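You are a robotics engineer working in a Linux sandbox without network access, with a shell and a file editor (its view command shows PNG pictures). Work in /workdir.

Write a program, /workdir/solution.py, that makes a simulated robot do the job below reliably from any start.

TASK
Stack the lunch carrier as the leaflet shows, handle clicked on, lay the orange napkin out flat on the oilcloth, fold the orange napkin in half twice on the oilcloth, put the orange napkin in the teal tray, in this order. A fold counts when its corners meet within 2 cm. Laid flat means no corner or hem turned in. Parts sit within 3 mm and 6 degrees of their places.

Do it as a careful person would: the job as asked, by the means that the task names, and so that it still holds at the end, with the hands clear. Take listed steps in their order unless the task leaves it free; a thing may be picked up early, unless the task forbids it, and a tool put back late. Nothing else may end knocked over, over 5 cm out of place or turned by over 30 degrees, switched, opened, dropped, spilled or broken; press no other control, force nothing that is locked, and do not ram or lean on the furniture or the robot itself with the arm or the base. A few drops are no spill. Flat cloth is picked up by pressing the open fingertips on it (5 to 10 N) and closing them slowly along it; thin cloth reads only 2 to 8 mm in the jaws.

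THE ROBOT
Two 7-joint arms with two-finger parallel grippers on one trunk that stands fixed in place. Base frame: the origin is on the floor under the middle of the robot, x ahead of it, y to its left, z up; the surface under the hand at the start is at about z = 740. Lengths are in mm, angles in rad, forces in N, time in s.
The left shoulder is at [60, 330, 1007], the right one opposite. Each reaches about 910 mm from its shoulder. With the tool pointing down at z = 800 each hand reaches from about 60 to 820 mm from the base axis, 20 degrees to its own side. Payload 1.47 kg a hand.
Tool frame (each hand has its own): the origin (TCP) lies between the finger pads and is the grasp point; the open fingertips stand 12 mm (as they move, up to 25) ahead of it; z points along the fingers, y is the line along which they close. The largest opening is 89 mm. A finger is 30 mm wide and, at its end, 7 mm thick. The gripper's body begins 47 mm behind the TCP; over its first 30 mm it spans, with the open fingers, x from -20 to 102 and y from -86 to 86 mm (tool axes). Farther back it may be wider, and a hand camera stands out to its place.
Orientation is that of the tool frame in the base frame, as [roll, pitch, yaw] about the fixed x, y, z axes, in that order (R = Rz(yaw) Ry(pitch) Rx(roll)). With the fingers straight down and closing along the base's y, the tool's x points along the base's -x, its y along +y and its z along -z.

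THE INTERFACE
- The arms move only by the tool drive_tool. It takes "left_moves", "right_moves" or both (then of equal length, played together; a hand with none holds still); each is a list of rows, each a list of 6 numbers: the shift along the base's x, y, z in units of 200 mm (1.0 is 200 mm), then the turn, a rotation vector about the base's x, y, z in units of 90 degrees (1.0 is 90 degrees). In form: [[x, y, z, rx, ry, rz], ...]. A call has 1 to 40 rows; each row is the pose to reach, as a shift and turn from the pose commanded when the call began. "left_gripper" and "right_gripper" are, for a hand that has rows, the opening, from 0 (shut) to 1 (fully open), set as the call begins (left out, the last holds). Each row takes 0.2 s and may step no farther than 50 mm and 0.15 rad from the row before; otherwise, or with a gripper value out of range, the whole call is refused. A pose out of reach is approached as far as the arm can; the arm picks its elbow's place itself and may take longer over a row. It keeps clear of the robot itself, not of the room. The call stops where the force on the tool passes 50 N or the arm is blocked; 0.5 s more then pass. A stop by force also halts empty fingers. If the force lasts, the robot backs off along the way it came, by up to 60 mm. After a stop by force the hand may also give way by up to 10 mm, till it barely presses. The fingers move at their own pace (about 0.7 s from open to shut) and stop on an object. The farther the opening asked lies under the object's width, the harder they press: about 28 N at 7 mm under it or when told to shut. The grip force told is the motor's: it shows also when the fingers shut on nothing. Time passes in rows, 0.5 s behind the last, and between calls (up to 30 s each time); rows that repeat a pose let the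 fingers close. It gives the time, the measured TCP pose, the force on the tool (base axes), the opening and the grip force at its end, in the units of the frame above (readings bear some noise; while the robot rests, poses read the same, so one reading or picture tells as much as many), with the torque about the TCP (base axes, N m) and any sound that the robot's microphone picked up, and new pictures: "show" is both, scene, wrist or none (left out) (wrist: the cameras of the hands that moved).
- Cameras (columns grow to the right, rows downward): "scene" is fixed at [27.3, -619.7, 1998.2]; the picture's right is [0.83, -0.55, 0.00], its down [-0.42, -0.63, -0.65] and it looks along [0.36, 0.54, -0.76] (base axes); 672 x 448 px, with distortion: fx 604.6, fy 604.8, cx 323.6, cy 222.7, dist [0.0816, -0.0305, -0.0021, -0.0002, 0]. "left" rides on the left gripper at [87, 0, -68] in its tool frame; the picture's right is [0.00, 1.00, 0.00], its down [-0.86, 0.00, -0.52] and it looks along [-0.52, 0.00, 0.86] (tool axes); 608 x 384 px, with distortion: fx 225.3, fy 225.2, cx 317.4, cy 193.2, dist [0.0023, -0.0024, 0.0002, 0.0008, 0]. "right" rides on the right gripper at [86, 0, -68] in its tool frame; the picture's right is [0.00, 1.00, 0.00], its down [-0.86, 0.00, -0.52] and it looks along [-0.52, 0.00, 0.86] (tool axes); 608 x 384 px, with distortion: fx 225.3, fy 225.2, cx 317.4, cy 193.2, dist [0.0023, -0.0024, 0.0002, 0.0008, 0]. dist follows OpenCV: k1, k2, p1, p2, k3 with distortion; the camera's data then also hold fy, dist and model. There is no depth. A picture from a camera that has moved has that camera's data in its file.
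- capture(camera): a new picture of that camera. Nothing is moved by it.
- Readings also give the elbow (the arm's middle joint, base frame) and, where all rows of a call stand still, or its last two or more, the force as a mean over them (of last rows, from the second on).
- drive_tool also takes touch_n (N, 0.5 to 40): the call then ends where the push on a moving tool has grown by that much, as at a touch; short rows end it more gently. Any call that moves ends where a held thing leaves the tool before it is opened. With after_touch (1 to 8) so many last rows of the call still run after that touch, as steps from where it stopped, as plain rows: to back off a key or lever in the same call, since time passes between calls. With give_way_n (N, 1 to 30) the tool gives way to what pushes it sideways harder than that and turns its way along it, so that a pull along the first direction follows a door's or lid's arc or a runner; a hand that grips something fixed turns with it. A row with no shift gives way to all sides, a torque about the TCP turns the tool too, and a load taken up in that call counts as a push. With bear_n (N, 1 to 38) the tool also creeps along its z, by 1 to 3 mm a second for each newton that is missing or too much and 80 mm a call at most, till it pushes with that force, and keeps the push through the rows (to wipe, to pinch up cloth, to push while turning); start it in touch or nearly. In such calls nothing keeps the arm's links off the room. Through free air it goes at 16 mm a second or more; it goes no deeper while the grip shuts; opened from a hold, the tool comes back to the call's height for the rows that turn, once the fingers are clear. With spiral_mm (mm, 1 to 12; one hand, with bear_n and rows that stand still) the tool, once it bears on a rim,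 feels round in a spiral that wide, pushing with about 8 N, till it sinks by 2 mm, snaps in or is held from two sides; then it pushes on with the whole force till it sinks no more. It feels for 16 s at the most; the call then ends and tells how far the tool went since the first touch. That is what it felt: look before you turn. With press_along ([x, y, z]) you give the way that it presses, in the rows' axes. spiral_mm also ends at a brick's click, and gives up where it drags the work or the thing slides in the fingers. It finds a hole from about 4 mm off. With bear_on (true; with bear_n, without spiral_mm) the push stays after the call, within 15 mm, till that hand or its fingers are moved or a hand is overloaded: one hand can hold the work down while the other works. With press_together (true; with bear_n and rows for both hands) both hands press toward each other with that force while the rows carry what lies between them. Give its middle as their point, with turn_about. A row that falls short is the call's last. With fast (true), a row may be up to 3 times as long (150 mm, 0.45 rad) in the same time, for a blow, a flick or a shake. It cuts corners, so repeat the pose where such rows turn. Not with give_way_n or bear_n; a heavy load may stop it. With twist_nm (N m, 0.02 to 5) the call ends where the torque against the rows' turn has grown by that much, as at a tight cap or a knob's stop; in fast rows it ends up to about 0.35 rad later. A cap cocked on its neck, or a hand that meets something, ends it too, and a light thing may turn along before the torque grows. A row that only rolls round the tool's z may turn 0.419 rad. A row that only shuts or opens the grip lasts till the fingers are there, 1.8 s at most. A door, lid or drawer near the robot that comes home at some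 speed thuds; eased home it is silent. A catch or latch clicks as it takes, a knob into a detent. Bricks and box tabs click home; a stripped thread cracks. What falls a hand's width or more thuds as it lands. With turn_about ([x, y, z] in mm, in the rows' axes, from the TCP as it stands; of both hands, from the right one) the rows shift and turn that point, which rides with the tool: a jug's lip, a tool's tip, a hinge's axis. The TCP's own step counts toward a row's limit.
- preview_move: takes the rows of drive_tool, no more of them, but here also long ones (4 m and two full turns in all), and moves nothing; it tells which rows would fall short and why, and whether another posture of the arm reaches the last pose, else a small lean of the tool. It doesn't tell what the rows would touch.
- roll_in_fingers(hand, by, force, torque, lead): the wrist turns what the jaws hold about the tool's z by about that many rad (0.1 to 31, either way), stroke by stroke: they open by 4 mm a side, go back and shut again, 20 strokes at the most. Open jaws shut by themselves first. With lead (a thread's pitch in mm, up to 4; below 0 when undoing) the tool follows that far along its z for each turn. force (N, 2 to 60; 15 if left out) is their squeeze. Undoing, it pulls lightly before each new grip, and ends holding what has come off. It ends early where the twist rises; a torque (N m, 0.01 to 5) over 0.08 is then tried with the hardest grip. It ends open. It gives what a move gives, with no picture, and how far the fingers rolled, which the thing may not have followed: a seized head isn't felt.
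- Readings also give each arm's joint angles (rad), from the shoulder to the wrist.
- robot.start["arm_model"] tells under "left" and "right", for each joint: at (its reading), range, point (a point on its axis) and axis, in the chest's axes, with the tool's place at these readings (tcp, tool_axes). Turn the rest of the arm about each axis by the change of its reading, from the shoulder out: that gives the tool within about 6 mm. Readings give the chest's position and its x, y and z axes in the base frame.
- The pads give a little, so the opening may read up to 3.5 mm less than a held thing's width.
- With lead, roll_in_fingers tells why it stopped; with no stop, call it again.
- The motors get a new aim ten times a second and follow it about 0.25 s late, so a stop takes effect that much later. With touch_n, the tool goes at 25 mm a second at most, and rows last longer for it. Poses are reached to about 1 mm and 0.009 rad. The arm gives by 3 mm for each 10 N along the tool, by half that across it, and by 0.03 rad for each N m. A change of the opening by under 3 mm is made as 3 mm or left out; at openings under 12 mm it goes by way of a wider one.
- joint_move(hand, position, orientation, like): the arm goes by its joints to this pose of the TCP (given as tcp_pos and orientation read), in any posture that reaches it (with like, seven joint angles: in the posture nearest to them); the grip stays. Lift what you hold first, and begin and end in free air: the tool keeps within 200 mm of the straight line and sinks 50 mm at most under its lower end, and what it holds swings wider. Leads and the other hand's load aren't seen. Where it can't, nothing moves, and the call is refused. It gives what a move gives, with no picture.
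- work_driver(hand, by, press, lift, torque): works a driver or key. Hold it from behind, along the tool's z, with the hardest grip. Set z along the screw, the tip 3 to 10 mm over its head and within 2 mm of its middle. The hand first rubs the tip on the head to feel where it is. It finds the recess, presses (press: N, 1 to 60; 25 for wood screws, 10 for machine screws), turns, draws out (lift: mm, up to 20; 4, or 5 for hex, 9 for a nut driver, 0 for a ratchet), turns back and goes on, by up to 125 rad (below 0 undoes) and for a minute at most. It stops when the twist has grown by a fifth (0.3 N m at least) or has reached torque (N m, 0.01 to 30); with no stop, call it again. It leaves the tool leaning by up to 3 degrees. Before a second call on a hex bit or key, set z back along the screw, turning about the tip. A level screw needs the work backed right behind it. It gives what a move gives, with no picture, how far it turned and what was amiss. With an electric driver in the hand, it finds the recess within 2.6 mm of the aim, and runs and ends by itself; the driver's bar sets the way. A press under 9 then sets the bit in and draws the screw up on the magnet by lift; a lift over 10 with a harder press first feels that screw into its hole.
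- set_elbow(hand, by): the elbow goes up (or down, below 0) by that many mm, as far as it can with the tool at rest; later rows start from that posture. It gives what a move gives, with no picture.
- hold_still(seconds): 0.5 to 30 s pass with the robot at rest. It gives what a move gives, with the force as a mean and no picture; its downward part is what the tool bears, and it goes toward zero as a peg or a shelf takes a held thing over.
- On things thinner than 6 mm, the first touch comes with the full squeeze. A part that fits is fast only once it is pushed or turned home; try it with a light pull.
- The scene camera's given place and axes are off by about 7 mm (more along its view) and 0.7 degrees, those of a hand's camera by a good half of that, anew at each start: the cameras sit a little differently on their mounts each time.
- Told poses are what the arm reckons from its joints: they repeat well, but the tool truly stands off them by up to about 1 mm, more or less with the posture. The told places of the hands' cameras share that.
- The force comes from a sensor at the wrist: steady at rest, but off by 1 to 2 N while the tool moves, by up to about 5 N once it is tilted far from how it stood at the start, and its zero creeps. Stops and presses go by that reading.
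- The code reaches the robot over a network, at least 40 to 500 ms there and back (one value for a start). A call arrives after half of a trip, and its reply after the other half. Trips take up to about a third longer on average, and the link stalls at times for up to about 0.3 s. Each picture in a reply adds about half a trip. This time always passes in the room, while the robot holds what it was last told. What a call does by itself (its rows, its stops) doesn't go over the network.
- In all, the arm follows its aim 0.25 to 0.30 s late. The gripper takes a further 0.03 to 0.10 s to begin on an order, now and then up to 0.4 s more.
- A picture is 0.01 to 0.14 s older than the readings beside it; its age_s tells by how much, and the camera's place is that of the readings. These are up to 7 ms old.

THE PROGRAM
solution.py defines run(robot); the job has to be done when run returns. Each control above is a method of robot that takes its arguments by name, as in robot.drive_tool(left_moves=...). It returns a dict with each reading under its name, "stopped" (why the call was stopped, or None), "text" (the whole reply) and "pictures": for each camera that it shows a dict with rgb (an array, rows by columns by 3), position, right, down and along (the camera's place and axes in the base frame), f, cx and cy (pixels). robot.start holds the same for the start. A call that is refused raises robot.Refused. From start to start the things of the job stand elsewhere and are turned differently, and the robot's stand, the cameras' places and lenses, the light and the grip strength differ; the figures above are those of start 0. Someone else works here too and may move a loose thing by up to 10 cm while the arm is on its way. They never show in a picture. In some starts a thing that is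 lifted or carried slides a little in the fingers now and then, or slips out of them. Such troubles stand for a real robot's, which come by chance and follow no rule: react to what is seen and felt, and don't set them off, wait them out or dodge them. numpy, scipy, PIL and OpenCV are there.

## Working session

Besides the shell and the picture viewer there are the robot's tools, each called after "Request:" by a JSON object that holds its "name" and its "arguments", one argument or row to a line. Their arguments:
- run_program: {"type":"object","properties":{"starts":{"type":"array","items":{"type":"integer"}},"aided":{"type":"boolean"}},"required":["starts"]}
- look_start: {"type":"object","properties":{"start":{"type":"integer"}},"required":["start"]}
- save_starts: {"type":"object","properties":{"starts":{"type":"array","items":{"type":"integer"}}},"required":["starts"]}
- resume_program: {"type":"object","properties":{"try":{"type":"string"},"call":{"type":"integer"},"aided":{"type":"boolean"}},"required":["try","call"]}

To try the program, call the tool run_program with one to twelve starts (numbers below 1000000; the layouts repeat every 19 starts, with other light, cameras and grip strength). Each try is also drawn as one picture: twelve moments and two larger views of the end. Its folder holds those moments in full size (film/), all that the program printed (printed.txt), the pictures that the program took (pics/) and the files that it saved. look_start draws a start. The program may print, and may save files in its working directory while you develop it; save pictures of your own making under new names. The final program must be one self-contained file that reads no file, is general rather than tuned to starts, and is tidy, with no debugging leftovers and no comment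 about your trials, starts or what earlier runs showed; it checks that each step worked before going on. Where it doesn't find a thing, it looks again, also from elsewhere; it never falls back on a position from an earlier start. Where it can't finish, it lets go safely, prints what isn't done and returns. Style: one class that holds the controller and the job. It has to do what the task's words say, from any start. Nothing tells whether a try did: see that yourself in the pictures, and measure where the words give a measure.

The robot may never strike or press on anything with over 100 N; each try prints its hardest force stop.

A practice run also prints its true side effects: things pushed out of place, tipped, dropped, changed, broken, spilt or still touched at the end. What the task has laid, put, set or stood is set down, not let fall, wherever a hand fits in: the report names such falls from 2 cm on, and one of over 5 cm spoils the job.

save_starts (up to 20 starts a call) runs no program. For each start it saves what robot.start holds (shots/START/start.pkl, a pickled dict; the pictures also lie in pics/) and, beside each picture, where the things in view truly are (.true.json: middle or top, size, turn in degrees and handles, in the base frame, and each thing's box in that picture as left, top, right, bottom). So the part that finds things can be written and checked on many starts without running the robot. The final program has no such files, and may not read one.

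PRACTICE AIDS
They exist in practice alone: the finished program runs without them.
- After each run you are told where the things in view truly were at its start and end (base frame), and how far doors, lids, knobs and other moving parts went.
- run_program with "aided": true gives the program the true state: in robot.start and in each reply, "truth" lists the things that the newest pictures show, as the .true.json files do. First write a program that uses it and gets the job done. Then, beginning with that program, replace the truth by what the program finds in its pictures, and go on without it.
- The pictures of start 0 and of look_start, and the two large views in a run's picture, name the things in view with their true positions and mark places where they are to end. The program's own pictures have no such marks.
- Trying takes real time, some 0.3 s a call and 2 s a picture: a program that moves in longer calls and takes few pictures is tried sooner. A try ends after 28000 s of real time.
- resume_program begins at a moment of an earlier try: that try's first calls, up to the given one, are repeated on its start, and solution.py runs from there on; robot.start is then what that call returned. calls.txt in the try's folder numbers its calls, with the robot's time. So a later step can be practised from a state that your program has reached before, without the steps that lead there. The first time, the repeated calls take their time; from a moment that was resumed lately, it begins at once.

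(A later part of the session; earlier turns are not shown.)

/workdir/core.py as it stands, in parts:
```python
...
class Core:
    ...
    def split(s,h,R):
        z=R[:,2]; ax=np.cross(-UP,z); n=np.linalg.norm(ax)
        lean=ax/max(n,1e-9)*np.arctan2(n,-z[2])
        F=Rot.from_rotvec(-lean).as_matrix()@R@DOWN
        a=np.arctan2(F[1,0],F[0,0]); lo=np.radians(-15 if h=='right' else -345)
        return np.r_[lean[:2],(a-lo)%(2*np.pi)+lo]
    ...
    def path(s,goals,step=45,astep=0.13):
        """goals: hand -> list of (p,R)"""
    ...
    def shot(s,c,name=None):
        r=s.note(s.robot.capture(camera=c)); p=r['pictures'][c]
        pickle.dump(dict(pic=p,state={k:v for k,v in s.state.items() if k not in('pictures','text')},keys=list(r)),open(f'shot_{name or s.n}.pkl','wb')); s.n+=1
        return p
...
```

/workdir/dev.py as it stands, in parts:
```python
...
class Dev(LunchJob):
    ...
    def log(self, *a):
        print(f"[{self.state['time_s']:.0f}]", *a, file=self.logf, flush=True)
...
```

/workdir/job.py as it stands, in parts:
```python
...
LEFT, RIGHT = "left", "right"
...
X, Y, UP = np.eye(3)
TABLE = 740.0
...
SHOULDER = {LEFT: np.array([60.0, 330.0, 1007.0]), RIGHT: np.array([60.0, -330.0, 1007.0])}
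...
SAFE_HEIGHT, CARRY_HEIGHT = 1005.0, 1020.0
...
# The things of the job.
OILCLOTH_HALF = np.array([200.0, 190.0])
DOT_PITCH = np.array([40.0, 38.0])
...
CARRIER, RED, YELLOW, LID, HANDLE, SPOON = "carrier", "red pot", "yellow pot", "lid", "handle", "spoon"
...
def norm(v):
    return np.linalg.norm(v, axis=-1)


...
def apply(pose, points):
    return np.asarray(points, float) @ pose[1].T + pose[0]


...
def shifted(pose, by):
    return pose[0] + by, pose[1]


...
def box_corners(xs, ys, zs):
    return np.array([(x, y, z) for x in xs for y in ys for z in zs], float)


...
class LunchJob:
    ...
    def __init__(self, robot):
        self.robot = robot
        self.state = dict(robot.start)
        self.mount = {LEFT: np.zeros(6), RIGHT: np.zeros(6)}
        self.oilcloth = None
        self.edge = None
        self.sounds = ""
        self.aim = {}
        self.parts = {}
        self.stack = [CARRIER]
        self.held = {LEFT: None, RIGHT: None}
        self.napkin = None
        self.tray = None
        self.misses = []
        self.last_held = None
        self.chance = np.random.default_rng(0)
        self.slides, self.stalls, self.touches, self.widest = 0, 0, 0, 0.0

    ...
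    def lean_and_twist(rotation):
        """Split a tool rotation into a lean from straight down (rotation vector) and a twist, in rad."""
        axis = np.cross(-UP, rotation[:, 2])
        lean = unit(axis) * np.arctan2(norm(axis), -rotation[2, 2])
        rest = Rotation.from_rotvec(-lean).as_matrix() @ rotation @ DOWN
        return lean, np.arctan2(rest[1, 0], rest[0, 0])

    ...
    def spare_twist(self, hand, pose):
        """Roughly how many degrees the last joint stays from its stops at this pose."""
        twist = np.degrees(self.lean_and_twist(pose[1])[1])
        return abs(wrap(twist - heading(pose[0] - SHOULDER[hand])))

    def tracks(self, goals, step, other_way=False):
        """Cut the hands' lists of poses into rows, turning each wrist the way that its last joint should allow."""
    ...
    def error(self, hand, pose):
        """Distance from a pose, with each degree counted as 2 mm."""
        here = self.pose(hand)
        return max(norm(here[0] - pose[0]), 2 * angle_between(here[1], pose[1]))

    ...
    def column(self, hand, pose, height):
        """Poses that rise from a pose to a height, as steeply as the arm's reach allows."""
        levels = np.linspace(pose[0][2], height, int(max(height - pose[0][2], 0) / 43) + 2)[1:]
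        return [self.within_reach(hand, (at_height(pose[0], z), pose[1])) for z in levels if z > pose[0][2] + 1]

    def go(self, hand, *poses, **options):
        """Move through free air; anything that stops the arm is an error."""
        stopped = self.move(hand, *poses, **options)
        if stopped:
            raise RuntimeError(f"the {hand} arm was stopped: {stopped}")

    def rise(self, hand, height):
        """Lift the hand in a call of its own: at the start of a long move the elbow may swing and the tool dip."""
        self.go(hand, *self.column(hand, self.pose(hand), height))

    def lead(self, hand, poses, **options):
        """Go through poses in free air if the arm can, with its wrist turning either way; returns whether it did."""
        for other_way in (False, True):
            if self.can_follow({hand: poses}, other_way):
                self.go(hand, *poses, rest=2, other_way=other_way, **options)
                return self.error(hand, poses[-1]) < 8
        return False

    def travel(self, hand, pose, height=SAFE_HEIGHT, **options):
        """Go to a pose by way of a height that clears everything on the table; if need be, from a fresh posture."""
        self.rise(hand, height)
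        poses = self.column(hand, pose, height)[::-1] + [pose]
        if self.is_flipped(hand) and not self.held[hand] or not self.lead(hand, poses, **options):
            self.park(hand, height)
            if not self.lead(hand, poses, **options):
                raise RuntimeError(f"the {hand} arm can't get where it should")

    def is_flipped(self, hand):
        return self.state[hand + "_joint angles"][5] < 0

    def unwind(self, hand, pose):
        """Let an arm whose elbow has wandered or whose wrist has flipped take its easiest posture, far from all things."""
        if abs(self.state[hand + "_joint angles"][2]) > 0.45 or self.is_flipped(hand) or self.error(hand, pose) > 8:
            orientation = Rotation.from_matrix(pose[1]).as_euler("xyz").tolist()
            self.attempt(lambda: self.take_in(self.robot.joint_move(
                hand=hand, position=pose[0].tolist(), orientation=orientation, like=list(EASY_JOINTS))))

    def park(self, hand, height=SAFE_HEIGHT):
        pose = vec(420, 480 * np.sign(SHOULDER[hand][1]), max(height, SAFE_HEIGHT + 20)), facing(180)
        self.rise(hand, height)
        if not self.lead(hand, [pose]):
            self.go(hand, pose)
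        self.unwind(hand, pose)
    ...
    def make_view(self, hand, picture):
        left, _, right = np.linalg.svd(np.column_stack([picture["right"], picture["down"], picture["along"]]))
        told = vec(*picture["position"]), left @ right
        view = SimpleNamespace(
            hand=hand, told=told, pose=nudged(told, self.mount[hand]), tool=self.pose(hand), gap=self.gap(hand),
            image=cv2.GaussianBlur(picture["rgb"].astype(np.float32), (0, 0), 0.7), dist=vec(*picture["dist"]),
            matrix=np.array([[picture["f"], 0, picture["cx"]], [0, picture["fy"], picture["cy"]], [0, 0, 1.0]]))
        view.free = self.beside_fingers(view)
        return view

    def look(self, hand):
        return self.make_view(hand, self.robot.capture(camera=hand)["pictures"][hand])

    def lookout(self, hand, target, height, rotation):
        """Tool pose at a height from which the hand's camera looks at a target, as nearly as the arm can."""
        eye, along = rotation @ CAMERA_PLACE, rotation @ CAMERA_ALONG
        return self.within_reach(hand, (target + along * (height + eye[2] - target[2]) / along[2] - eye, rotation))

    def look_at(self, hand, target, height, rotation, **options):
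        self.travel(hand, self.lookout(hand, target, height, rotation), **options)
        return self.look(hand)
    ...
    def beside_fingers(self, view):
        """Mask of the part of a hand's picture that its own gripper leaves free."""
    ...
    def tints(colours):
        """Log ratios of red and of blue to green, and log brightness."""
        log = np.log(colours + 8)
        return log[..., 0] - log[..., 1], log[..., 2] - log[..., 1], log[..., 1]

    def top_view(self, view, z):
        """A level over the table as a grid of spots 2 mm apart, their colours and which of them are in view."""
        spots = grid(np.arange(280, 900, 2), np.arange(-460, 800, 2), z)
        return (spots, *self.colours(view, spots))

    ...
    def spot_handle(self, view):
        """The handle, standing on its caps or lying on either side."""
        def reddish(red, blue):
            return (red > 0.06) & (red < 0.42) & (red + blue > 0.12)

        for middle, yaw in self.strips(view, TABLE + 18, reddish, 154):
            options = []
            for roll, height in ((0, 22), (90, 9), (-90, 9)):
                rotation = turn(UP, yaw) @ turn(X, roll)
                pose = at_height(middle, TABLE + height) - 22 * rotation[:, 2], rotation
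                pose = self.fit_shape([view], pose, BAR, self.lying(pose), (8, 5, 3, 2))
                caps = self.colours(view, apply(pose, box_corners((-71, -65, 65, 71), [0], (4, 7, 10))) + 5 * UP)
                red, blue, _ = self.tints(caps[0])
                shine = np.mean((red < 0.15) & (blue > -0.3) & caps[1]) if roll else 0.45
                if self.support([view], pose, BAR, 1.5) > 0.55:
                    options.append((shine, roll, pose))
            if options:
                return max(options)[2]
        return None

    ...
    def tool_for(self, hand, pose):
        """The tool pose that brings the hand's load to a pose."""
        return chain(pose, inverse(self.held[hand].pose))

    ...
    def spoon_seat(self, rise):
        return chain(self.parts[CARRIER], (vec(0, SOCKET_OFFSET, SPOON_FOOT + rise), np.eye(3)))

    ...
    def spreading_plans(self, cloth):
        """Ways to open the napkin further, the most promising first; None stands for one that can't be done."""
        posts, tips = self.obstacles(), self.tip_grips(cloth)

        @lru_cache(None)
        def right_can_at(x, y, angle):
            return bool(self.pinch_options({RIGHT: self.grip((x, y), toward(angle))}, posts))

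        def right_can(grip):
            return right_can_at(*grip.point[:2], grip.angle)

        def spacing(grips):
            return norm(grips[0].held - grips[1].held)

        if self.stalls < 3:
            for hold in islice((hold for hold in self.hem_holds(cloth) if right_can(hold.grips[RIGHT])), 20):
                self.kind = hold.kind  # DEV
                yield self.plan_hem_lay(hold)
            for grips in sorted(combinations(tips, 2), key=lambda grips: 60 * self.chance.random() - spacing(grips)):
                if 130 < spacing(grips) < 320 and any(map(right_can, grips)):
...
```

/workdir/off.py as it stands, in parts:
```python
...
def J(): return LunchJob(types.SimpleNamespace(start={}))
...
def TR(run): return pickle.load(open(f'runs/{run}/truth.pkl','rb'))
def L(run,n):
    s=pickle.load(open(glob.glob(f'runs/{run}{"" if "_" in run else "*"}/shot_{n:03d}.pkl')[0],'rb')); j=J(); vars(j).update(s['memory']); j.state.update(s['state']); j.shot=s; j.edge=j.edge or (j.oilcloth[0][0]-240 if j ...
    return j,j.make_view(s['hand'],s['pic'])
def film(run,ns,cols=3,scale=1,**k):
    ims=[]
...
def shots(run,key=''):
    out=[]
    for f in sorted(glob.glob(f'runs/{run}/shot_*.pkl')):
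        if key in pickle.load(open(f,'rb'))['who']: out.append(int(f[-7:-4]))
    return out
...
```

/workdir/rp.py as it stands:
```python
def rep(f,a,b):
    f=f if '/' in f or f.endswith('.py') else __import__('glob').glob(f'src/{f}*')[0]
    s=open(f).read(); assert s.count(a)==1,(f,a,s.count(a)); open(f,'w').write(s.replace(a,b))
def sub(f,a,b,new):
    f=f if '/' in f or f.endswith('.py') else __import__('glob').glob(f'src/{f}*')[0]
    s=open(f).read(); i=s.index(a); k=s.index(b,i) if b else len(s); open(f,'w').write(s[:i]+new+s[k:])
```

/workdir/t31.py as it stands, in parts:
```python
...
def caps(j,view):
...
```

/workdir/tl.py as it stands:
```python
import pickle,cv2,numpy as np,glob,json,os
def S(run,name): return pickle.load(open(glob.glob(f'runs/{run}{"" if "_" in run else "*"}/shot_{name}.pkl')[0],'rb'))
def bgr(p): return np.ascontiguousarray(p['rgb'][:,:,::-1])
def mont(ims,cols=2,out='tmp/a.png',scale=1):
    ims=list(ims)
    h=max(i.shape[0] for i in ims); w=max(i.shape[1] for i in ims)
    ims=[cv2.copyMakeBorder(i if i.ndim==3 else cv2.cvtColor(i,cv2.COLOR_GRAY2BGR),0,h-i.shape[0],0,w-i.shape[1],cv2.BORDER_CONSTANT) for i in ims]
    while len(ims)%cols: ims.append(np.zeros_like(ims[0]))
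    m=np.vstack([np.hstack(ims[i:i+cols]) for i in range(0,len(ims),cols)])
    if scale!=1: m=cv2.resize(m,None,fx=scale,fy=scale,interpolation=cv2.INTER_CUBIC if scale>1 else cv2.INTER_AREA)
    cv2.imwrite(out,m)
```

```bash
cd /workdir && grep "carrier True" runs/080_start76/log.txt | tail -3; grep -n "LOOK" runs/080_start76/log.txt | sed -n 30,38p; python - <<'E'
from off import *
n=shots('080_start76','gauge_spoon')[1]
j,v=L('080_start76',n)
over=j.tool_for(LEFT,j.spoon_seat(60)); print(over, np.degrees(j.lean_and_twist(over[1])[1]), j.spare_twist(LEFT,over))
along = j.parts[CARRIER][1][:, 0]
beside = shifted(over, 130 * along * np.sign(along @ (SHOULDER[LEFT] - over[0]))); print(beside[0],j.spare_twist(LEFT,beside))
t=j.tracks({LEFT:[shifted(beside,160*UP)]},45)[LEFT]; print([round(np.degrees(j.lean_and_twist(p[1])[1])) for p in t])
t=j.tracks({LEFT:[shifted(beside,160*UP)]},45,True)[LEFT]; print([round(np.degrees(j.lean_and_twist(p[1])[1])) for p in t])
E
J=1 W=230 ./lg 067_start57 150 330 | grep "put_spoon/\|gauge_spoon/travel\|hand_over_spoon/travel l\|preview"; grep -m1 "truly, at the start" -h runs/067_start57/*.txt | cut -c1-120
```

```text
[202]    track carrier True [548.2  38.7 740. ] 177.7 support 0.88 seen 54/140
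[214]    spot carrier True [548.9  38.5 740. ] 177.2 [-0.  0.  1.]
[216]    spot carrier True [548.8  38.5 740. ] 177.2 [-0. -0.  1.]
150:[229] LOOK 029 right glance/<genexpr>/look_at
153:[233] LOOK 030 right attempt/put_spoon/take
162:[250] LOOK 031 right attempt/put_spoon/hand_over_spoon
171:[266] LOOK 032 left attempt/put_spoon/gauge_spoon
172:[266] LOOK 033 right attempt/put_spoon/gauge_spoon
190:[305] LOOK 034 right glance/<genexpr>/look_at
193:[311] LOOK 035 right attempt/put_spoon/take
202:[326] LOOK 036 right attempt/put_spoon/hand_over_spoon
211:[341] LOOK 037 left attempt/put_spoon/gauge_spoon
(array([544.87, -41.38, 948.99]), array([[-1.  ,  0.05,  0.  ],
       [ 0.05,  1.  ,  0.  ],
       [-0.  ,  0.  , -1.  ]])) -2.782671762377142 34.66681744019428
[415.03 -35.07 948.99] 43.0161515987125
[173, 165, 158, 151, 143, 136, 129, 121, 114, 107, 100, 92, 85, 78, 70, 63, 56, 48, 41, 34, 26, 19, 12, 5, -3]
[-173, -165, -158, -151, -143, -136, -128, -121, -114, -106, -99, -91, -84, -77, -69, -62, -55, -47, -40, -32, -25, -18, -10, -3]
[224] LOOK 035 right attempt/put_spoon/take
[226] put_spoon/take r 5 [649.5 -223.5 797.1] F [0.7 0.3 -0.1] gap 19.8 j [-2.255 -0.857 2.278 1.632 0.627 0.970 -0.353] q [3.021, 0.299, 0.016]
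[228] put_spoon/take r 2 [649.6 -223.3 767.3] F [0.6 0.2 -0.3] gap 19.8 {'touch_n': 6} j [-2.272 -0.908 2.309 1.635 0.667 0.923 -0.370] q [3.021, 0.297, 0.016]
[231] put_spoon/take r 2 [649.2 -223.2 782.3] F [0.6 0.3 -0.5] gap 12.2 j [-2.271 -0.873 2.306 1.637 0.634 0.941 -0.354] q [3.021, 0.299, 0.016]
[238] LOOK 036 right attempt/put_spoon/hand_over_spoon
[242] hand_over_spoon/travel l 15 [449.3 104.3 1195.4] F [-0.6 -0.7 -0.6] gap 40.0 j [0.077 -0.023 0.435 1.407 0.019 1.735 0.515] q [3.122, 0.003, 0.022]
[245] put_spoon/hand_over_spoon l 3 [449.7 104.9 1145.3] F [-0.8 -0.5 -0.5] gap 40.0 {'touch_n': 4} j [0.072 -0.089 0.419 1.623 0.047 1.578 0.490] q [3.122, 0.003, 0.022]
[250] put_spoon/hand_over_spoon r 5 [449.7 -9.9 1010. ] F [0.8 0.6 -1.3] gap 49.6 j [-2.236 -0.126 2.428 2.389 1.777 1.517 -2.487] q [-1.206, -1.212, -1.214]
[251] gauge_spoon/travel l 3 [449.7 102.2 1145.1] F [-0.3 -0.4 -0.6] gap 6.1 j [0.077 -0.065 0.428 1.595 0.030 1.602 0.506] q [3.138, 0.003, 0.003]
[251] LOOK 037 left attempt/put_spoon/gauge_spoon
[251] LOOK 038 right attempt/put_spoon/gauge_spoon
[262] preview False left hand would fall short: row 25 (row 25: joint 7 at its end (1 is at the shoulder); short by 0.0 mm and 0.122 rad; another posture of the arm reaches the last pose)
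[262] preview False left hand would fall short: row 25 (row 25: joint 7 at its end (1 is at the shoulder); short by 5.0 mm and 0.105 rad; another posture of the arm reaches the last pose)
[268] put_spoon/travel l 19 [423.6 -9.3 1117.6] F [-0.7 -0.3 -0.5] gap 6.1 j [0.237 0.112 0.565 1.492 -0.068 1.567 -1.611] q [-1.122, 2.93, 0.022]
[270] put_spoon/travel l 8 [414.9 -44.2 1108.6] F [-0.3 -0.9 -0.4] gap 6.1 j [0.264 0.197 0.644 1.431 -0.133 1.569 -2.265] q [0.042, 3.141, 0.034]
[275] put_spoon/lower l 4 [544.8 -46.5 936.7] F [-0.6 -0.9 -0.4] gap 6.1 j [0.286 0.588 0.529 1.391 -0.314 1.260 -2.325] q [-0.039, -3.137, -0.032]
[278] put_spoon/lower l 7 [544.9 -46.7 888.3] F [-0.4 -0.8 0.1] gap 6.1 {'touch_n': 4} STOP the force on the tool changed by as much as was asked; the j [0.281 0.628 0.515 1.473 -0.339 1.143 -2.306] q [-0.039, -3.137, -0.031]
[278] LOOK 041 left attempt/put_spoon/spoon_is_in
[281] put_spoon/let_go l 3 [544.9 -48.1 948.5] F [-0.3 -0.7 -0.7] gap 17.9 j [0.290 0.586 0.534 1.361 -0.311 1.290 -2.328] q [-0.042, -3.137, -0.034]
[281] preview False left hand would fall short: row 29 (row 29: the arm would meet the robot's body; short by 3.0 mm and 0.96 rad; another posture of the arm reaches the last pose)
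[281] preview False left hand would fall short: row 16, 17, 18, 19, 20, 21, 22, 23, 24, 25, 26, 27, 28, 29 (row 16: the arm would meet the robot's body; short by 4.0 mm and 0.035 rad; another posture of the arm reaches the last po
```

```bash
cd /workdir && python - <<'E'
from rp import *
sub('10','    def travel(self, hand, pose','    def is_flipped','''    def travel(self, hand, pose, height=SAFE_HEIGHT, **options):
        """Go to a pose by way of a height that clears everything on the table.

        Where the arm may fall short, it stays up there till it has arrived; if need be, from a fresh posture.
        """
        self.rise(hand, height)
        if self.is_flipped(hand) and not self.held[hand]:
            self.park(hand, height)
        poses = self.column(hand, pose, height)[::-1] + [pose]
        if self.lead(hand, poses, **options):
            return
        for other_way in (False, False, True):
            self.go(hand, poses[0], rest=2, other_way=other_way, **options)
            if self.error(hand, poses[0]) < 8 and self.lead(hand, poses):
                return
            self.park(hand, height)
        raise RuntimeError(f"the {hand} arm can't get where it should")

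''')
rep('20','''        view.free = self.beside_fingers(view)
        return view
''','''        view.free = self.beside_fingers(view)
        if hand not in self.gains:
            self.gains[hand] = self.balance(view)
        view.image *= self.gains[hand]
        return view

    def balance(self, view):
        """Gains for a camera's colours that take its cast out of the table's wood."""
        _, colours, seen = self.top_view(view, TABLE)
        casts = np.column_stack(self.tints(colours[seen])[:2]) - WOOD
        red, blue = np.median(casts[norm(casts) < 0.22], 0)
        return np.exp([-red, 0, -blue])
''')
rep('00','        self.oilcloth = None\n','        self.gains = {}\n        self.oilcloth = None\n')
rep('00','OILCLOTH_HALF =','# The tints of the table: log ratios of red and of blue to green.\nWOOD = np.array([0.2, -0.4])\nOILCLOTH_HALF =')
rep('40','''                caps = self.colours(view, apply(pose, box_corners((-71, -65, 65, 71), [0], (4, 7, 10))) + 5 * UP)
                red, blue, _ = self.tints(caps[0])
                shine = np.mean((red < 0.15) & (blue > -0.3) & caps[1]) if roll else 0.45
''','''                caps, seen = self.colours(view, apply(pose, box_corners((-71, -65, 65, 71), [0], (4, 7, 10))) + 5 * UP)
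                red, blue, _ = self.tints(caps[seen])
                shine = np.sum(red - blue < 0.37) / max(seen.sum(), 6) if roll else 0.6
''')
rep('off.py',"j.edge=j.edge or (j.oilcloth[0][0]-240 if j.oilcloth else 300)\n","""j.edge=j.edge or (j.oilcloth[0][0]-240 if j.oilcloth else 300)
    if n>12 and not j.gains: j.gains=gains(glob.glob(f'runs/{run}{"" if "_" in run else "*"}')[0])
""")
rep('off.py',"def L(run,n):","""@lru_cache(None)
def gains(d):
    j=J()
    for n in range(12):
        if os.path.exists(f'{d}/shot_{n:03d}.pkl'):
            s=pickle.load(open(f'{d}/shot_{n:03d}.pkl','rb')); j.state.update(s['state']); j.make_view(s['hand'],s['pic'])
    return j.gains
def L(run,n):""")
E
cat > t30.py <<'E'
from off import *
for d in sorted(glob.glob('runs/080_*')+glob.glob('runs/077_*')):
    r=d[5:]; ls=open(f'runs/{r}/log.txt').read().splitlines(); n=None; ns=[]
    for l in ls:
        if 'LOOK' in l: n=int(l.split('LOOK')[1].split()[0])
        if ('spot handle' in l or 'track handle' in l) and n not in ns: ns.append(n)
    out=[]
    for n in ns[:3]:
        j,v=L(r,n); t={t['name']:t for t in j.shot['truth'] or []}.get('carrier handle'); p=j.spot_handle(v)
        out.append((t and t['centre'][2],p and round(p[1][2,2])))
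    print(r,out,j.gains[LEFT],j.gains[RIGHT])
E
python t30.py
```

```text
077_start50 [(749.0, 0), (749.0, 0)] [0.94 1.   1.01] [0.97 1.   1.  ]
077_start51 [(749.0, 0), (749.0, 0)] [0.99 1.   0.97] [1.04 1.   0.97]
077_start52 [(749.0, 0), (749.0, 0)] [1.   1.   1.01] [1.   1.   1.02]
077_start55 [(749.0, 0), (749.0, 0)] [1.01 1.   0.96] [1.01 1.   1.  ]
077_start59 [(755.0, 1), (755.0, 0), (749.0, 0)] [1.03 1.   0.96] [0.99 1.   1.  ]
077_start63 [(755.0, 1), (755.0, None), (755.0, 1)] [1.02 1.   1.  ] [1.02 1.   0.99]
077_start66 [(749.0, 0), (749.0, 0)] [1.01 1.   1.02] [0.98 1.   1.05]
077_start70 [(749.0, 0), (749.0, 0)] [0.99 1.   1.01] [0.96 1.   1.02]
080_start71 [(749.0, 0), (749.0, 0)] [1.06 1.   0.93] [1.07 1.   0.92]
080_start72 [(755.0, 1), (755.0, 1), (755.0, 1)] [1.02 1.   0.93] [1.06 1.   0.91]
080_start73 [(755.0, 1), (755.0, 1)] [0.98 1.   0.99] [1.01 1.   1.  ]
080_start74 [(749.0, 0), (749.0, 0)] [1.01 1.   0.98] [0.99 1.   1.  ]
080_start75 [(755.0, 1), (755.0, 1)] [1.02 1.   0.94] [1.03 1.   0.95]
080_start76 [(755.0, 1), (755.0, 1)] [1.   1.   0.98] [0.97 1.   1.02]
080_start77 [(755.0, 1), (755.0, 1)] [1.04 1.   0.96] [1.04 1.   0.97]
080_start78 [(755.0, 1), (755.0, 1)] [1.02 1.   0.99] [0.99 1.   1.02]
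080_start79 [(755.0, 1), (755.0, 1)] [1.   1.   1.01] [0.96 1.   1.04]
080_start80 [(755.0, 1), (755.0, 1), (755.0, None)] [0.95 1.   1.06] [0.98 1.   1.04]
080_start81 [(755.0, 1), (755.0, 1), (755.0, 1)] [0.97 1.   0.99] [1.   1.   0.98]
080_start82 [(755.0, 1), (755.0, 1)] [1.   1.   0.96] [1.01 1.   0.97]
```

```bash
cd /workdir && for k in 71 73 74 75 77 78 79 80 81 82; do echo "== $k"; grep -h "FOLD\|SEEN [1-4]\|TROUBLE" runs/080_start$k/log.txt | awk '/SEEN 1/{f=1} f' | sed -e 's/  */ /g' | cut -c1-210; done; grep -h "TROUBLE the right arm was stopped" runs/080_*/log.txt | cut -c1-200
```

```text
== 71
[538] SEEN 1 share 0.98 flaw 5.2 [302.6 302.4 310.6 305.8] shot 49
[578] FOLD fold_first r2.0/0 l2.0/1 d [4,19,301,303,312,314] top 757 open 0.5 [[-139,161,11],[-135,159,9],[-109,-151,1],[-108,-140,17]]
[588] SEEN 2 share 0.51 flaw None [156.6 313.3 153.4 305.9] shot 50
[702] FOLD fold_second d [2,3,3,21,22,23] top 757 open 0.26 [[34,10,8],[36,7,7],[36,10,8],[23,-8,3]]
[708] SEEN 3 share 0.26 flaw None [156.2 159.7 158.3 153.3] shot 54
[808] FOLD put_in_tray d [4,4,8,17,21,24] top 760 open 0.25 [[78,245,12],[78,249,10],[76,244,16],[91,261,7]]
[818] SEEN 4 share 0.27 flaw None [155.4 159.9 164.5 162.5] shot 58
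== 73
[483] SEEN 1 share 1.00 flaw 5.4 [303.5 305.4 318.2 309.4] shot 50
[519] FOLD fold_first r3.6/15 l2.1/5 d [1,2,313,313,316,316] top 750 open 0.51 [[-108,-146,1],[-109,-146,1],[-145,167,1],[-143,165,1]]
[527] SEEN 2 share 0.51 flaw None [155.5 309.1 154.9 312.7] shot 51
[624] FOLD fold_second d [1,3,4,5,5,6] top 754 open 0.26 [[40,67,3],[41,67,2],[37,70,2],[35,68,1]]
[629] SEEN 3 share 0.26 flaw None [156.5 157.9 157.9 153.4] shot 55
[713] FOLD put_in_tray d [1,2,3,88,89,91] top 761 open 0.26 [[65,240,7],[64,239,6],[67,240,5],[130,302,4]]
[720] SEEN 4 share 0.26 flaw None [153.6 155.9 161.4 158.9] shot 59
== 74
[407] SEEN 1 share 1.00 flaw 3.9 [313.9 308.5 307.3 306.1] shot 44
[446] FOLD fold_first r1.9/0 l2.4/0 d [3,4,311,313,313,315] top 751 open 0.5 [[-108,157,1],[-108,155,5],[-109,-157,4],[-106,-155,3]]
[455] SEEN 2 share 0.51 flaw None [315.5 156.9 308.3 153.3] shot 45
[554] FOLD fold_second d [2,3,4,5,5,7] top 753 open 0.26 [[43,0,1],[42,0,4],[44,0,5],[40,-4,6]]
[559] SEEN 3 share 0.26 flaw None [157.6 156. 157.2 154.2] shot 50
[634] TROUBLE it found no way there; nothing moved
[652] FOLD put_in_tray !it found no way there; nothing moved d [1,1,2,5,6,6] top 761 open 0.26 [[72,241,5],[73,240,6],[72,239,7],[78,242,8]]
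[660] SEEN 4 share 0.26 flaw None [156.3 151.6 158.4 161.8] shot 55
== 75
[680] SEEN 1 share 1.01 flaw 2.7 [309.7 305.7 310.1 310.5] shot 57
[720] FOLD fold_first r2.5/0 l2.5/0 d [5,5,309,313,314,318] top 752 open 0.51 [[-104,-163,2],[-104,-158,1],[-137,153,1],[-133,149,2]]
[730] SEEN 2 share 0.51 flaw None [151.2 317. 157.6 312.6] shot 58
[841] FOLD fold_second d [1,11,11,11,16,16] top 755 open 0.27 [[40,6,6],[29,3,9],[42,-3,1],[42,-4,2]]
[848] SEEN 3 share 0.27 flaw None [155.3 156.1 159.2 162.2] shot 62
[947] FOLD put_in_tray d [2,11,13,13,19,21] top 760 open 0.27 [[68,243,9],[80,242,14],[67,256,5],[67,254,5]]
[958] SEEN 4 share 0.27 flaw None [165. 157.2 160.3 160.5] shot 66
== 77
[842] SEEN 1 share 0.98 flaw 5.7 [309.2 304.3 304.7 301.7] shot 64
[873] FOLD fold_first r1.9/0 l1.9/1 d [10,10,306,311,314,320] top 760 open 0.5 [[-108,-147,6],[-86,166,1],[-94,172,1],[-113,-138,5]]
[882] SEEN 2 share 0.52 flaw None [316.1 156.3 308.2 157. ] shot 65
[978] FOLD fold_second d [7,7,10,12,15,17] top 761 open 0.27 [[32,0,7],[38,-6,1],[43,0,2],[26,2,3]]
[984] SEEN 3 share 0.26 flaw None [157.4 157.8 155.5 158.2] shot 69
[1059] TROUBLE it found no way there; nothing moved
[1078] FOLD put_in_tray !it found no way there; nothing moved d [4,8,13,17,17,20] top 763 open 0.27 [[78,241,8],[69,251,5],[62,247,6],[81,239,6]]
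[1086] SEEN 4 share 0.27 flaw None [160.3 166. 160.9 153.8] shot 74
== 78
[878] SEEN 1 share 1.02 flaw 1.7 [313.1 306.5 313.2 312.4] shot 55
[920] FOLD fold_first r2.5/0 l2.0/1 d [5,10,308,313,317,322] top 754 open 0.51 [[-99,-162,3],[-98,-157,1],[-140,157,1],[-143,147,1]]
[930] SEEN 2 share 0.52 flaw None [155. 319.9 155.5 309.7] shot 56
[1045] FOLD fold_second d [2,8,10,11,13,16] top 755 open 0.27 [[43,13,1],[33,10,6],[47,3,1],[45,5,1]]
[1052] SEEN 3 share 0.26 flaw None [156.2 155.4 157.9 161.7] shot 60
[1153] FOLD put_in_tray d [3,8,11,12,16,19] top 759 open 0.26 [[63,251,5],[73,248,11],[61,262,5],[62,259,5]]
[1164] SEEN 4 share 0.27 flaw None [161.7 157.4 159.4 158.8] shot 64
== 79
[556] SEEN 1 share 1.01 flaw 2.2 [307.1 306.4 314. 313.6] shot 48
[597] FOLD fold_first r2.4/0 l1.9/1 d [3,19,304,307,316,319] top 756 open 0.5 [[-80,161,1],[-79,149,16],[-90,-157,2],[-89,-154,1]]
[606] SEEN 2 share 0.51 flaw None [313.4 154.3 311.9 153. ] shot 49
[705] FOLD fold_second d [4,4,4,4,4,7] top 758 open 0.26 [[44,-13,1],[40,-12,2],[47,-11,4],[43,-13,5]]
[711] SEEN 3 share 0.26 flaw None [158.7 157.1 156.8 153.5] shot 53
[800] FOLD put_in_tray d [2,6,6,6,7,11] top 758 open 0.26 [[65,252,5],[67,249,10],[66,247,11],[72,245,10]]
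[810] SEEN 4 share 0.26 flaw None [157.9 157.2 158.7 154.9] shot 57
== 80
[600] SEEN 1 share 1.00 flaw 2.4 [306.1 313.8 307.2 304.9] shot 62
[637] FOLD fold_first r2.3/0 l2.1/1 d [1,3,312,312,313,313] top 748 open 0.51 [[-141,152,3],[-102,-158,2],[-102,-158,1],[-138,151,1]]
[645] SEEN 2 share 0.51 flaw None [157. 314.3 153.2 309.1] shot 63
[740] FOLD fold_second d [1,3,3,3,4,4] top 757 open 0.26 [[36,4,3],[39,3,3],[38,2,4],[35,2,1]]
[746] SEEN 3 share 0.26 flaw None [155.7 157.7 157.8 153.9] shot 67
[829] FOLD put_in_tray d [2,3,3,3,5,5] top 762 open 0.26 [[67,249,6],[65,247,7],[68,246,8],[69,250,5]]
[837] SEEN 4 share 0.26 flaw None [152.5 155.7 161.5 160.1] shot 71
== 81
[919] SEEN 1 share 0.97 flaw 3.9 [300.1 308.3 305.3 302.5] shot 65
[954] FOLD fold_first r2.0/0 l2.3/0 d [7,23,295,300,313,319] top 765 open 0.49 [[-88,-165,1],[-106,134,15],[-100,153,3],[-84,-159,1]]
[962] SEEN 2 share 0.50 flaw None [155.6 318.4 149.7 303.1] shot 66
[1056] FOLD fold_second d [8,15,16,17,18,30] top 766 open 0.26 [[39,-6,17],[33,-10,13],[45,-12,2],[26,-17,25]]
[1061] SEEN 3 share 0.25 flaw None [153.1 156.8 153.7 154.5] shot 70
[1142] FOLD put_in_tray d [7,11,13,14,15,24] top 767 open 0.26 [[73,244,21],[78,248,17],[68,252,9],[87,244,22]]
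[1149] SEEN 4 share 0.27 flaw None [156.9 156. 163.3 156.1] shot 74
== 82
[539] SEEN 1 share 1.00 flaw 2.5 [311.2 308.9 304.6 310.8] shot 46
[580] FOLD fold_first r2.1/0 l2.1/0 d [5,6,313,316,318,321] top 755 open 0.52 [[-75,176,1],[-78,171,4],[-77,-144,1],[-73,-141,1]]
[590] SEEN 2 share 0.52 flaw None [153.7 319.5 160.4 308.7] shot 47
[702] FOLD fold_second d [4,5,6,7,9,10] top 752 open 0.26 [[45,0,1],[40,1,3],[47,3,6],[37,1,6]]
[709] SEEN 3 share 0.26 flaw None [159.7 155.9 158. 155.4] shot 51
[798] TROUBLE it found no way there; nothing moved
[821] FOLD put_in_tray !it found no way there; nothing moved d [5,6,6,7,11,12] top 758 open 0.27 [[68,244,5],[72,240,7],[67,239,10],[78,238,9]]
[832] SEEN 4 share 0.27 flaw None [155.6 158.8 161.2 155. ] shot 56
[98] TROUBLE the right arm was stopped: stopped in row 5 (right hand): the held thing left the tool; the commanded pose is now the measured one
[72] TROUBLE the right arm was stopped: stopped in row 4 (right hand): the held thing left the tool; the commanded pose is now the measured one
[106] TROUBLE the right arm was stopped: stopped in row 4 (right hand): the held thing left the tool; the commanded pose is now the measured one
[135] TROUBLE the right arm was stopped: stopped in row 6 (right hand): the held thing left the tool; the commanded pose is now the measured one
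```

```bash
cd /workdir && wc -l src/*.py && cat src/00_head.py
```

```text
   275 src/00_head.py
   205 src/10_motion.py
   223 src/20_camera.py
    66 src/30_edges.py
   195 src/40_parts.py
   352 src/50_carrier.py
   202 src/60_cloth.py
   333 src/70_handling.py
   368 src/80_napkin.py
    42 src/90_run.py
  2261 total
"""Stack the lunch carrier, then spread the napkin, fold it twice and lay it in the tray.

Lengths are in mm and angles in degrees unless a name says otherwise. A pose is a pair
(position, rotation matrix) in the base frame.
"""
from functools import lru_cache
from itertools import combinations, islice, product
from types import SimpleNamespace

import cv2
import numpy as np
from scipy import ndimage
from scipy.optimize import least_squares
from scipy.spatial.transform import Rotation

LEFT, RIGHT = "left", "right"
OTHER = {LEFT: RIGHT, RIGHT: LEFT}
X, Y, UP = np.eye(3)
TABLE = 740.0

# The robot.
SHOULDER = {LEFT: np.array([60.0, 330.0, 1007.0]), RIGHT: np.array([60.0, -330.0, 1007.0])}
ARM_LENGTH, FOREARM, WRIST_OFFSET, WRIST_BULGE, TOOL_LENGTH = 648.0, 351.0, 76.0, 62.0, 247.0
FULL_GAP, FINGER_HALF_WIDTH = 89.0, 14.0
DOWN = np.diag([-1.0, 1.0, -1.0])
CAMERA_PLACE = np.array([86.5, 0.0, -68.0])
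CAMERA_ALONG = np.array([-0.518, 0.0, 0.855])
SAFE_HEIGHT, CARRY_HEIGHT = 1005.0, 1020.0
EASY_JOINTS = (0.0, -0.5, 0.0, 2.2, 0.0, 1.3, 0.0)

# The things of the job.
# The tints of the table: log ratios of red and of blue to green.
WOOD = np.array([0.2, -0.4])
OILCLOTH_HALF = np.array([200.0, 190.0])
DOT_PITCH = np.array([40.0, 38.0])
POT_RADIUS, POT_HEIGHT, RIM_RADIUS = 55.5, 54.0, 53.3
ROD_OFFSET, ROD_HEIGHT = 68.0, 191.0
SOCKET_OFFSET, SOCKET_HEIGHT = 80.0, 45.0
TIER, HANDLE_FOOT, SPOON_FOOT = 48.0, 177.0, 4.0
# The napkin's plaid: squares to a side, their size and pitch, and how far the outer ones lie from a hem.
NAPKIN = 310.0
SQUARES, SQUARE, PLAID_PITCH, HEM_MARGINS = 8, 27.0, 38.8, np.array([13.8, 24.0])
CARRIER, RED, YELLOW, LID, HANDLE, SPOON = "carrier", "red pot", "yellow pot", "lid", "handle", "spoon"

# How the inside of an edge differs from its outside.
ANY, DARK, REDDISH, GREEN = range(4)


def vec(*values):
    return np.array(values, float)


def norm(v):
    return np.linalg.norm(v, axis=-1)


def unit(v):
    v = np.asarray(v, float)
    return v / np.maximum(norm(v), 1e-9)[..., None]


def at_height(point, z):
    return vec(point[0], point[1], z)


def heading(v):
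    return np.degrees(np.arctan2(v[1], v[0]))


def toward(angle):
    return vec(np.cos(np.radians(angle)), np.sin(np.radians(angle)), 0.0)


def wrap(value, period=360.0):
    return (value + period / 2) % period - period / 2


def turn(axis, angle):
    return Rotation.from_rotvec(unit(axis) * np.radians(angle)).as_matrix()


def facing(yaw, pitch=0.0):
    """Tool pointing down, its camera looking toward yaw; pitch tips the fingers to the camera's side."""
    return turn(UP, yaw) @ turn(Y, pitch) @ DOWN


def axes(z, x):
    """Rotation with the given z axis and an x axis as near to x as it can be."""
    y = unit(np.cross(z, x))
    return np.column_stack([np.cross(y, unit(z)), y, unit(z)])


def apply(pose, points):
    return np.asarray(points, float) @ pose[1].T + pose[0]


def chain(a, b):
    return apply(a, b[0]), a[1] @ b[1]


def inverse(pose):
    return -pose[1].T @ pose[0], pose[1].T


def shifted(pose, by):
    return pose[0] + by, pose[1]


def nudged(pose, change):
    """The pose after a shift (first three values) and a turn in rad (last three) along its own axes."""
    return chain(pose, (change[:3], Rotation.from_rotvec(change[3:]).as_matrix()))


def angle_between(a, b):
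    return np.degrees(Rotation.from_matrix(a @ b.T).magnitude())


def poses_between(a, b):
    """Closely spaced poses on the straight way from one pose to another."""
    change = Rotation.from_matrix(b[1] @ a[1].T).as_rotvec()
    return [(a[0] + share * (b[0] - a[0]), Rotation.from_rotvec(share * change).as_matrix() @ a[1])
            for share in np.linspace(0, 1, 2 + int(norm(b[0] - a[0]) / 20 + norm(change) / 0.15))]


def box_corners(xs, ys, zs):
    return np.array([(x, y, z) for x in xs for y in ys for z in zs], float)


def grid(xs, ys, z):
    return np.stack(np.broadcast_arrays(np.asarray(xs, float)[:, None], np.asarray(ys, float)[None, :], z), -1)


def edge_rows(points, tangents, tube=0.0, section=(0, 0), contrast=ANY, end=(0, 0, 0)):
    """Samples of an edge; seen from above, its outside lies to the right of the tangent.

    The edge may be the outline of a bar with a rounding radius (tube) and a half width and height (section).
    The edge across a bar's end gives the way that the end faces.
    """
    tangents = tangents + 0 * points
    up = np.where(abs(tangents[:, 2:]) > 0.9, Y, UP)
    return np.column_stack([points, tangents, section[0] * np.cross(tangents, up), section[1] * up,
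                            np.tile([*end, tube, contrast], (len(points), 1))])


def ring(radius, count):
    return radius * np.array([toward(angle) for angle in np.arange(count) * 360 / count])


def circle_edge(centre, radius, count, sense=1, **profile):
    return edge_rows(centre + ring(radius, count), np.cross(UP, ring(sense, count)), **profile)


def line_edge(start, stop, count, **profile):
    return edge_rows(np.linspace(start, stop, 2 * count + 1)[1::2], unit(np.subtract(stop, start)), **profile)


def both_sides(start, stop, count, **profile):
    return np.vstack([line_edge(start, stop, count, **profile), line_edge(stop, start, count, **profile)])


def shape(*edges, body_height=-np.inf):
    """The edges of a part in its own frame; a pot-wide body of this height may hide some."""
    return SimpleNamespace(edges=np.vstack(edges), body_height=body_height)


def rim_edges(foot):
    return np.vstack([circle_edge((foot + 52.8) * UP, RIM_RADIUS, 48, sense, section=(1.45, 1.1), contrast=DARK)
                      for sense in (1, -1)])


def ear_edges(z):
    """The two flat ears that take the rods, along x."""
    corners = vec((59, -11, 0), (79, -11, 0), (79, 11, 0), (59, 11, 0))
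    return np.vstack([line_edge(side * a + z * UP, side * b + z * UP, 8)
                      for side in (1, -1) for a, b in zip(corners, corners[1:])])


def rod_edges(z):
    """The topmost ears, at a height, and the rods above them."""
    rods = [both_sides((x, 0, z + 12), (x, 0, ROD_HEIGHT - 12), int((ROD_HEIGHT - z) / 10), tube=3)
            for x in (ROD_OFFSET, -ROD_OFFSET)]
    return np.vstack(rods + [ear_edges(z)])


def knob_edges(foot):
    return circle_edge((foot + 26) * UP, 8.8, 12, tube=2, contrast=DARK)


def disc_edges(foot):
    return circle_edge((foot + 7.6) * UP, 55.2, 48, tube=1)


def bar_edges(foot):
    """The handle's bar, along x; the caps under it end at its foot."""
    middle, profile = (foot + 22) * UP, dict(tube=4.5, contrast=REDDISH)
    ends = [line_edge(middle + 72.5 * x - 4 * along, middle + 72.5 * x + 4 * along, 8, section=(0, 3.3), end=x, **profile)
            for x in (X, -X) for along in (Y, UP)]
    return np.vstack(ends + [both_sides(middle - 72 * X, middle + 72 * X, 24, section=(4.2, 3.3), **profile)])


def grip_edges():
    """The spoon's green grip, which rises along z from its end."""
    ends = [line_edge(4 * UP - 2 * along, 4 * UP + 2 * along, 5, tube=4, contrast=GREEN, end=-UP) for along in (X, Y)]
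    return np.vstack(ends + [both_sides(6 * UP, 82 * UP, 20, tube=6, contrast=GREEN)])


def bowl_edges():
    """The rim of the spoon's bowl, which is wide along x and hollow toward -y."""
    flat = vec((16, 0, 0), (0, 0, 24), (0, 0, 0))
    return edge_rows(ring(1, 24) @ flat + (0, -1, 128), unit(np.cross(UP, ring(1, 24)) @ flat))


RIM = shape(rim_edges(0))
EARS = shape(ear_edges(45.6), body_height=POT_HEIGHT)
POT = shape(RIM.edges, EARS.edges, *[circle_edge(vec(x, 0, 45.6), 4, 8) for x in (ROD_OFFSET, -ROD_OFFSET)],
            body_height=POT_HEIGHT)
DISC, KNOB = shape(disc_edges(0)), shape(knob_edges(0))
SOCKET = shape(circle_edge(vec(0, SOCKET_OFFSET, SOCKET_HEIGHT), 7.5, 16, contrast=DARK))
BAR, GRIP = shape(bar_edges(0)), shape(grip_edges())
SHAPES = {RED: POT, YELLOW: POT, LID: shape(DISC.edges, KNOB.edges), HANDLE: BAR,
          SPOON: shape(GRIP.edges, bowl_edges())}

# Convex pieces that cover what a held part hides from the camera.
POT_BULK = [np.vstack([ring(POT_RADIUS, 24) + z * UP for z in (0, POT_HEIGHT)]),
            box_corners((-79, 79), (-11, 11), (43, 46))]
BULK = {RED: POT_BULK, YELLOW: POT_BULK, LID: [SHAPES[LID].edges[:, :3]],
        HANDLE: [box_corners((-77, 77), (-9, 9), (0, 30))],
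        SPOON: [box_corners((-6, 6), (-6, 6), (0, 104)), box_corners((-16, 16), (-6, 8), (104, 152))]}

# How far a part may be off along and about its own axes when its pose is fitted.
ON_TABLE = (20, 20, 0.3, 0.02, 0.02, 10)
# Ways in which a load may have slid in the fingers: shifts and turns in rad along the tool's axes.
SLIPS = [vec(along, 0, down, 0, tip, 0) for along, tip, down in product((0, 8, -8), (0, 0.12, -0.12), (0, 7, 14))]

POT_GAP, PINCH_GAP, SLACK_GAP, SLIDE_GAP, CLAMP_GAP = 24.0, 40.0, 32.0, 76.0, 64.0
# How far the folded napkin is slid over the table's edge, and how far from its side the fingertips press for that.
OVERHANG, PRESS_DEPTH = 23.0, 58.0
# Where along the table's edge the left arm has most room between its shoulder and the trunk.
CLAMP_Y = 160.0
# The halved napkin points this much to the left, away from the carrier, as it is folded again.
STRIP_HEADING = 9.0
TRAY_HALF, TRAY_HEIGHT, TRAY_FLOOR = 110.0, 30.0, 4.0
HEADROOM, HOVERS = 35.0, (240, 180, 120, 70, 22)
MOST_LAYS = 70
# Shares of the way along and of the way down, as hanging cloth is laid.
LAY_PATH = ((0, 0), (0.2, 0.05), (0.45, 0.28), (0.72, 0.62), (0.92, 0.9), (1.0, 1.0))
SPOON_WATCH = vec(450, -10, 1010), facing(270, 90)
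CALIBRATION_VIEWS = {
    LEFT: [(60, -70, 200, 20), (-90, -30, 280, 10), (0, 110, 110, 20), (0, 0, 250, 10), (-40, 40, 160, 20)],
    RIGHT: [(20, -130, 170, 20), (-150, 20, 110, 15), (-130, -130, 260, 20), (-60, -90, 150, 0), (-60, -90, 230, 20)]}
SEARCH_VIEWS = [(570, -100, 180), (440, -20, 110), (650, -150, 200), (430, -150, 180), (560, 80, 150), (450, 150, 220)]


class LunchJob:
    """The two-arm controller and the job it does."""

    def __init__(self, robot):
        self.robot = robot
        self.state = dict(robot.start)
        self.mount = {LEFT: np.zeros(6), RIGHT: np.zeros(6)}
        self.gains = {}
        self.oilcloth = None
        self.edge = None
        self.sounds = ""
        self.aim = {}
        self.parts = {}
        self.stack = [CARRIER]
        self.held = {LEFT: None, RIGHT: None}
        self.napkin = None
        self.tray = None
        self.misses = []
        self.last_held = None
        self.chance = np.random.default_rng(0)
        self.slides, self.stalls, self.touches, self.widest = 0, 0, 0, 0.0
```

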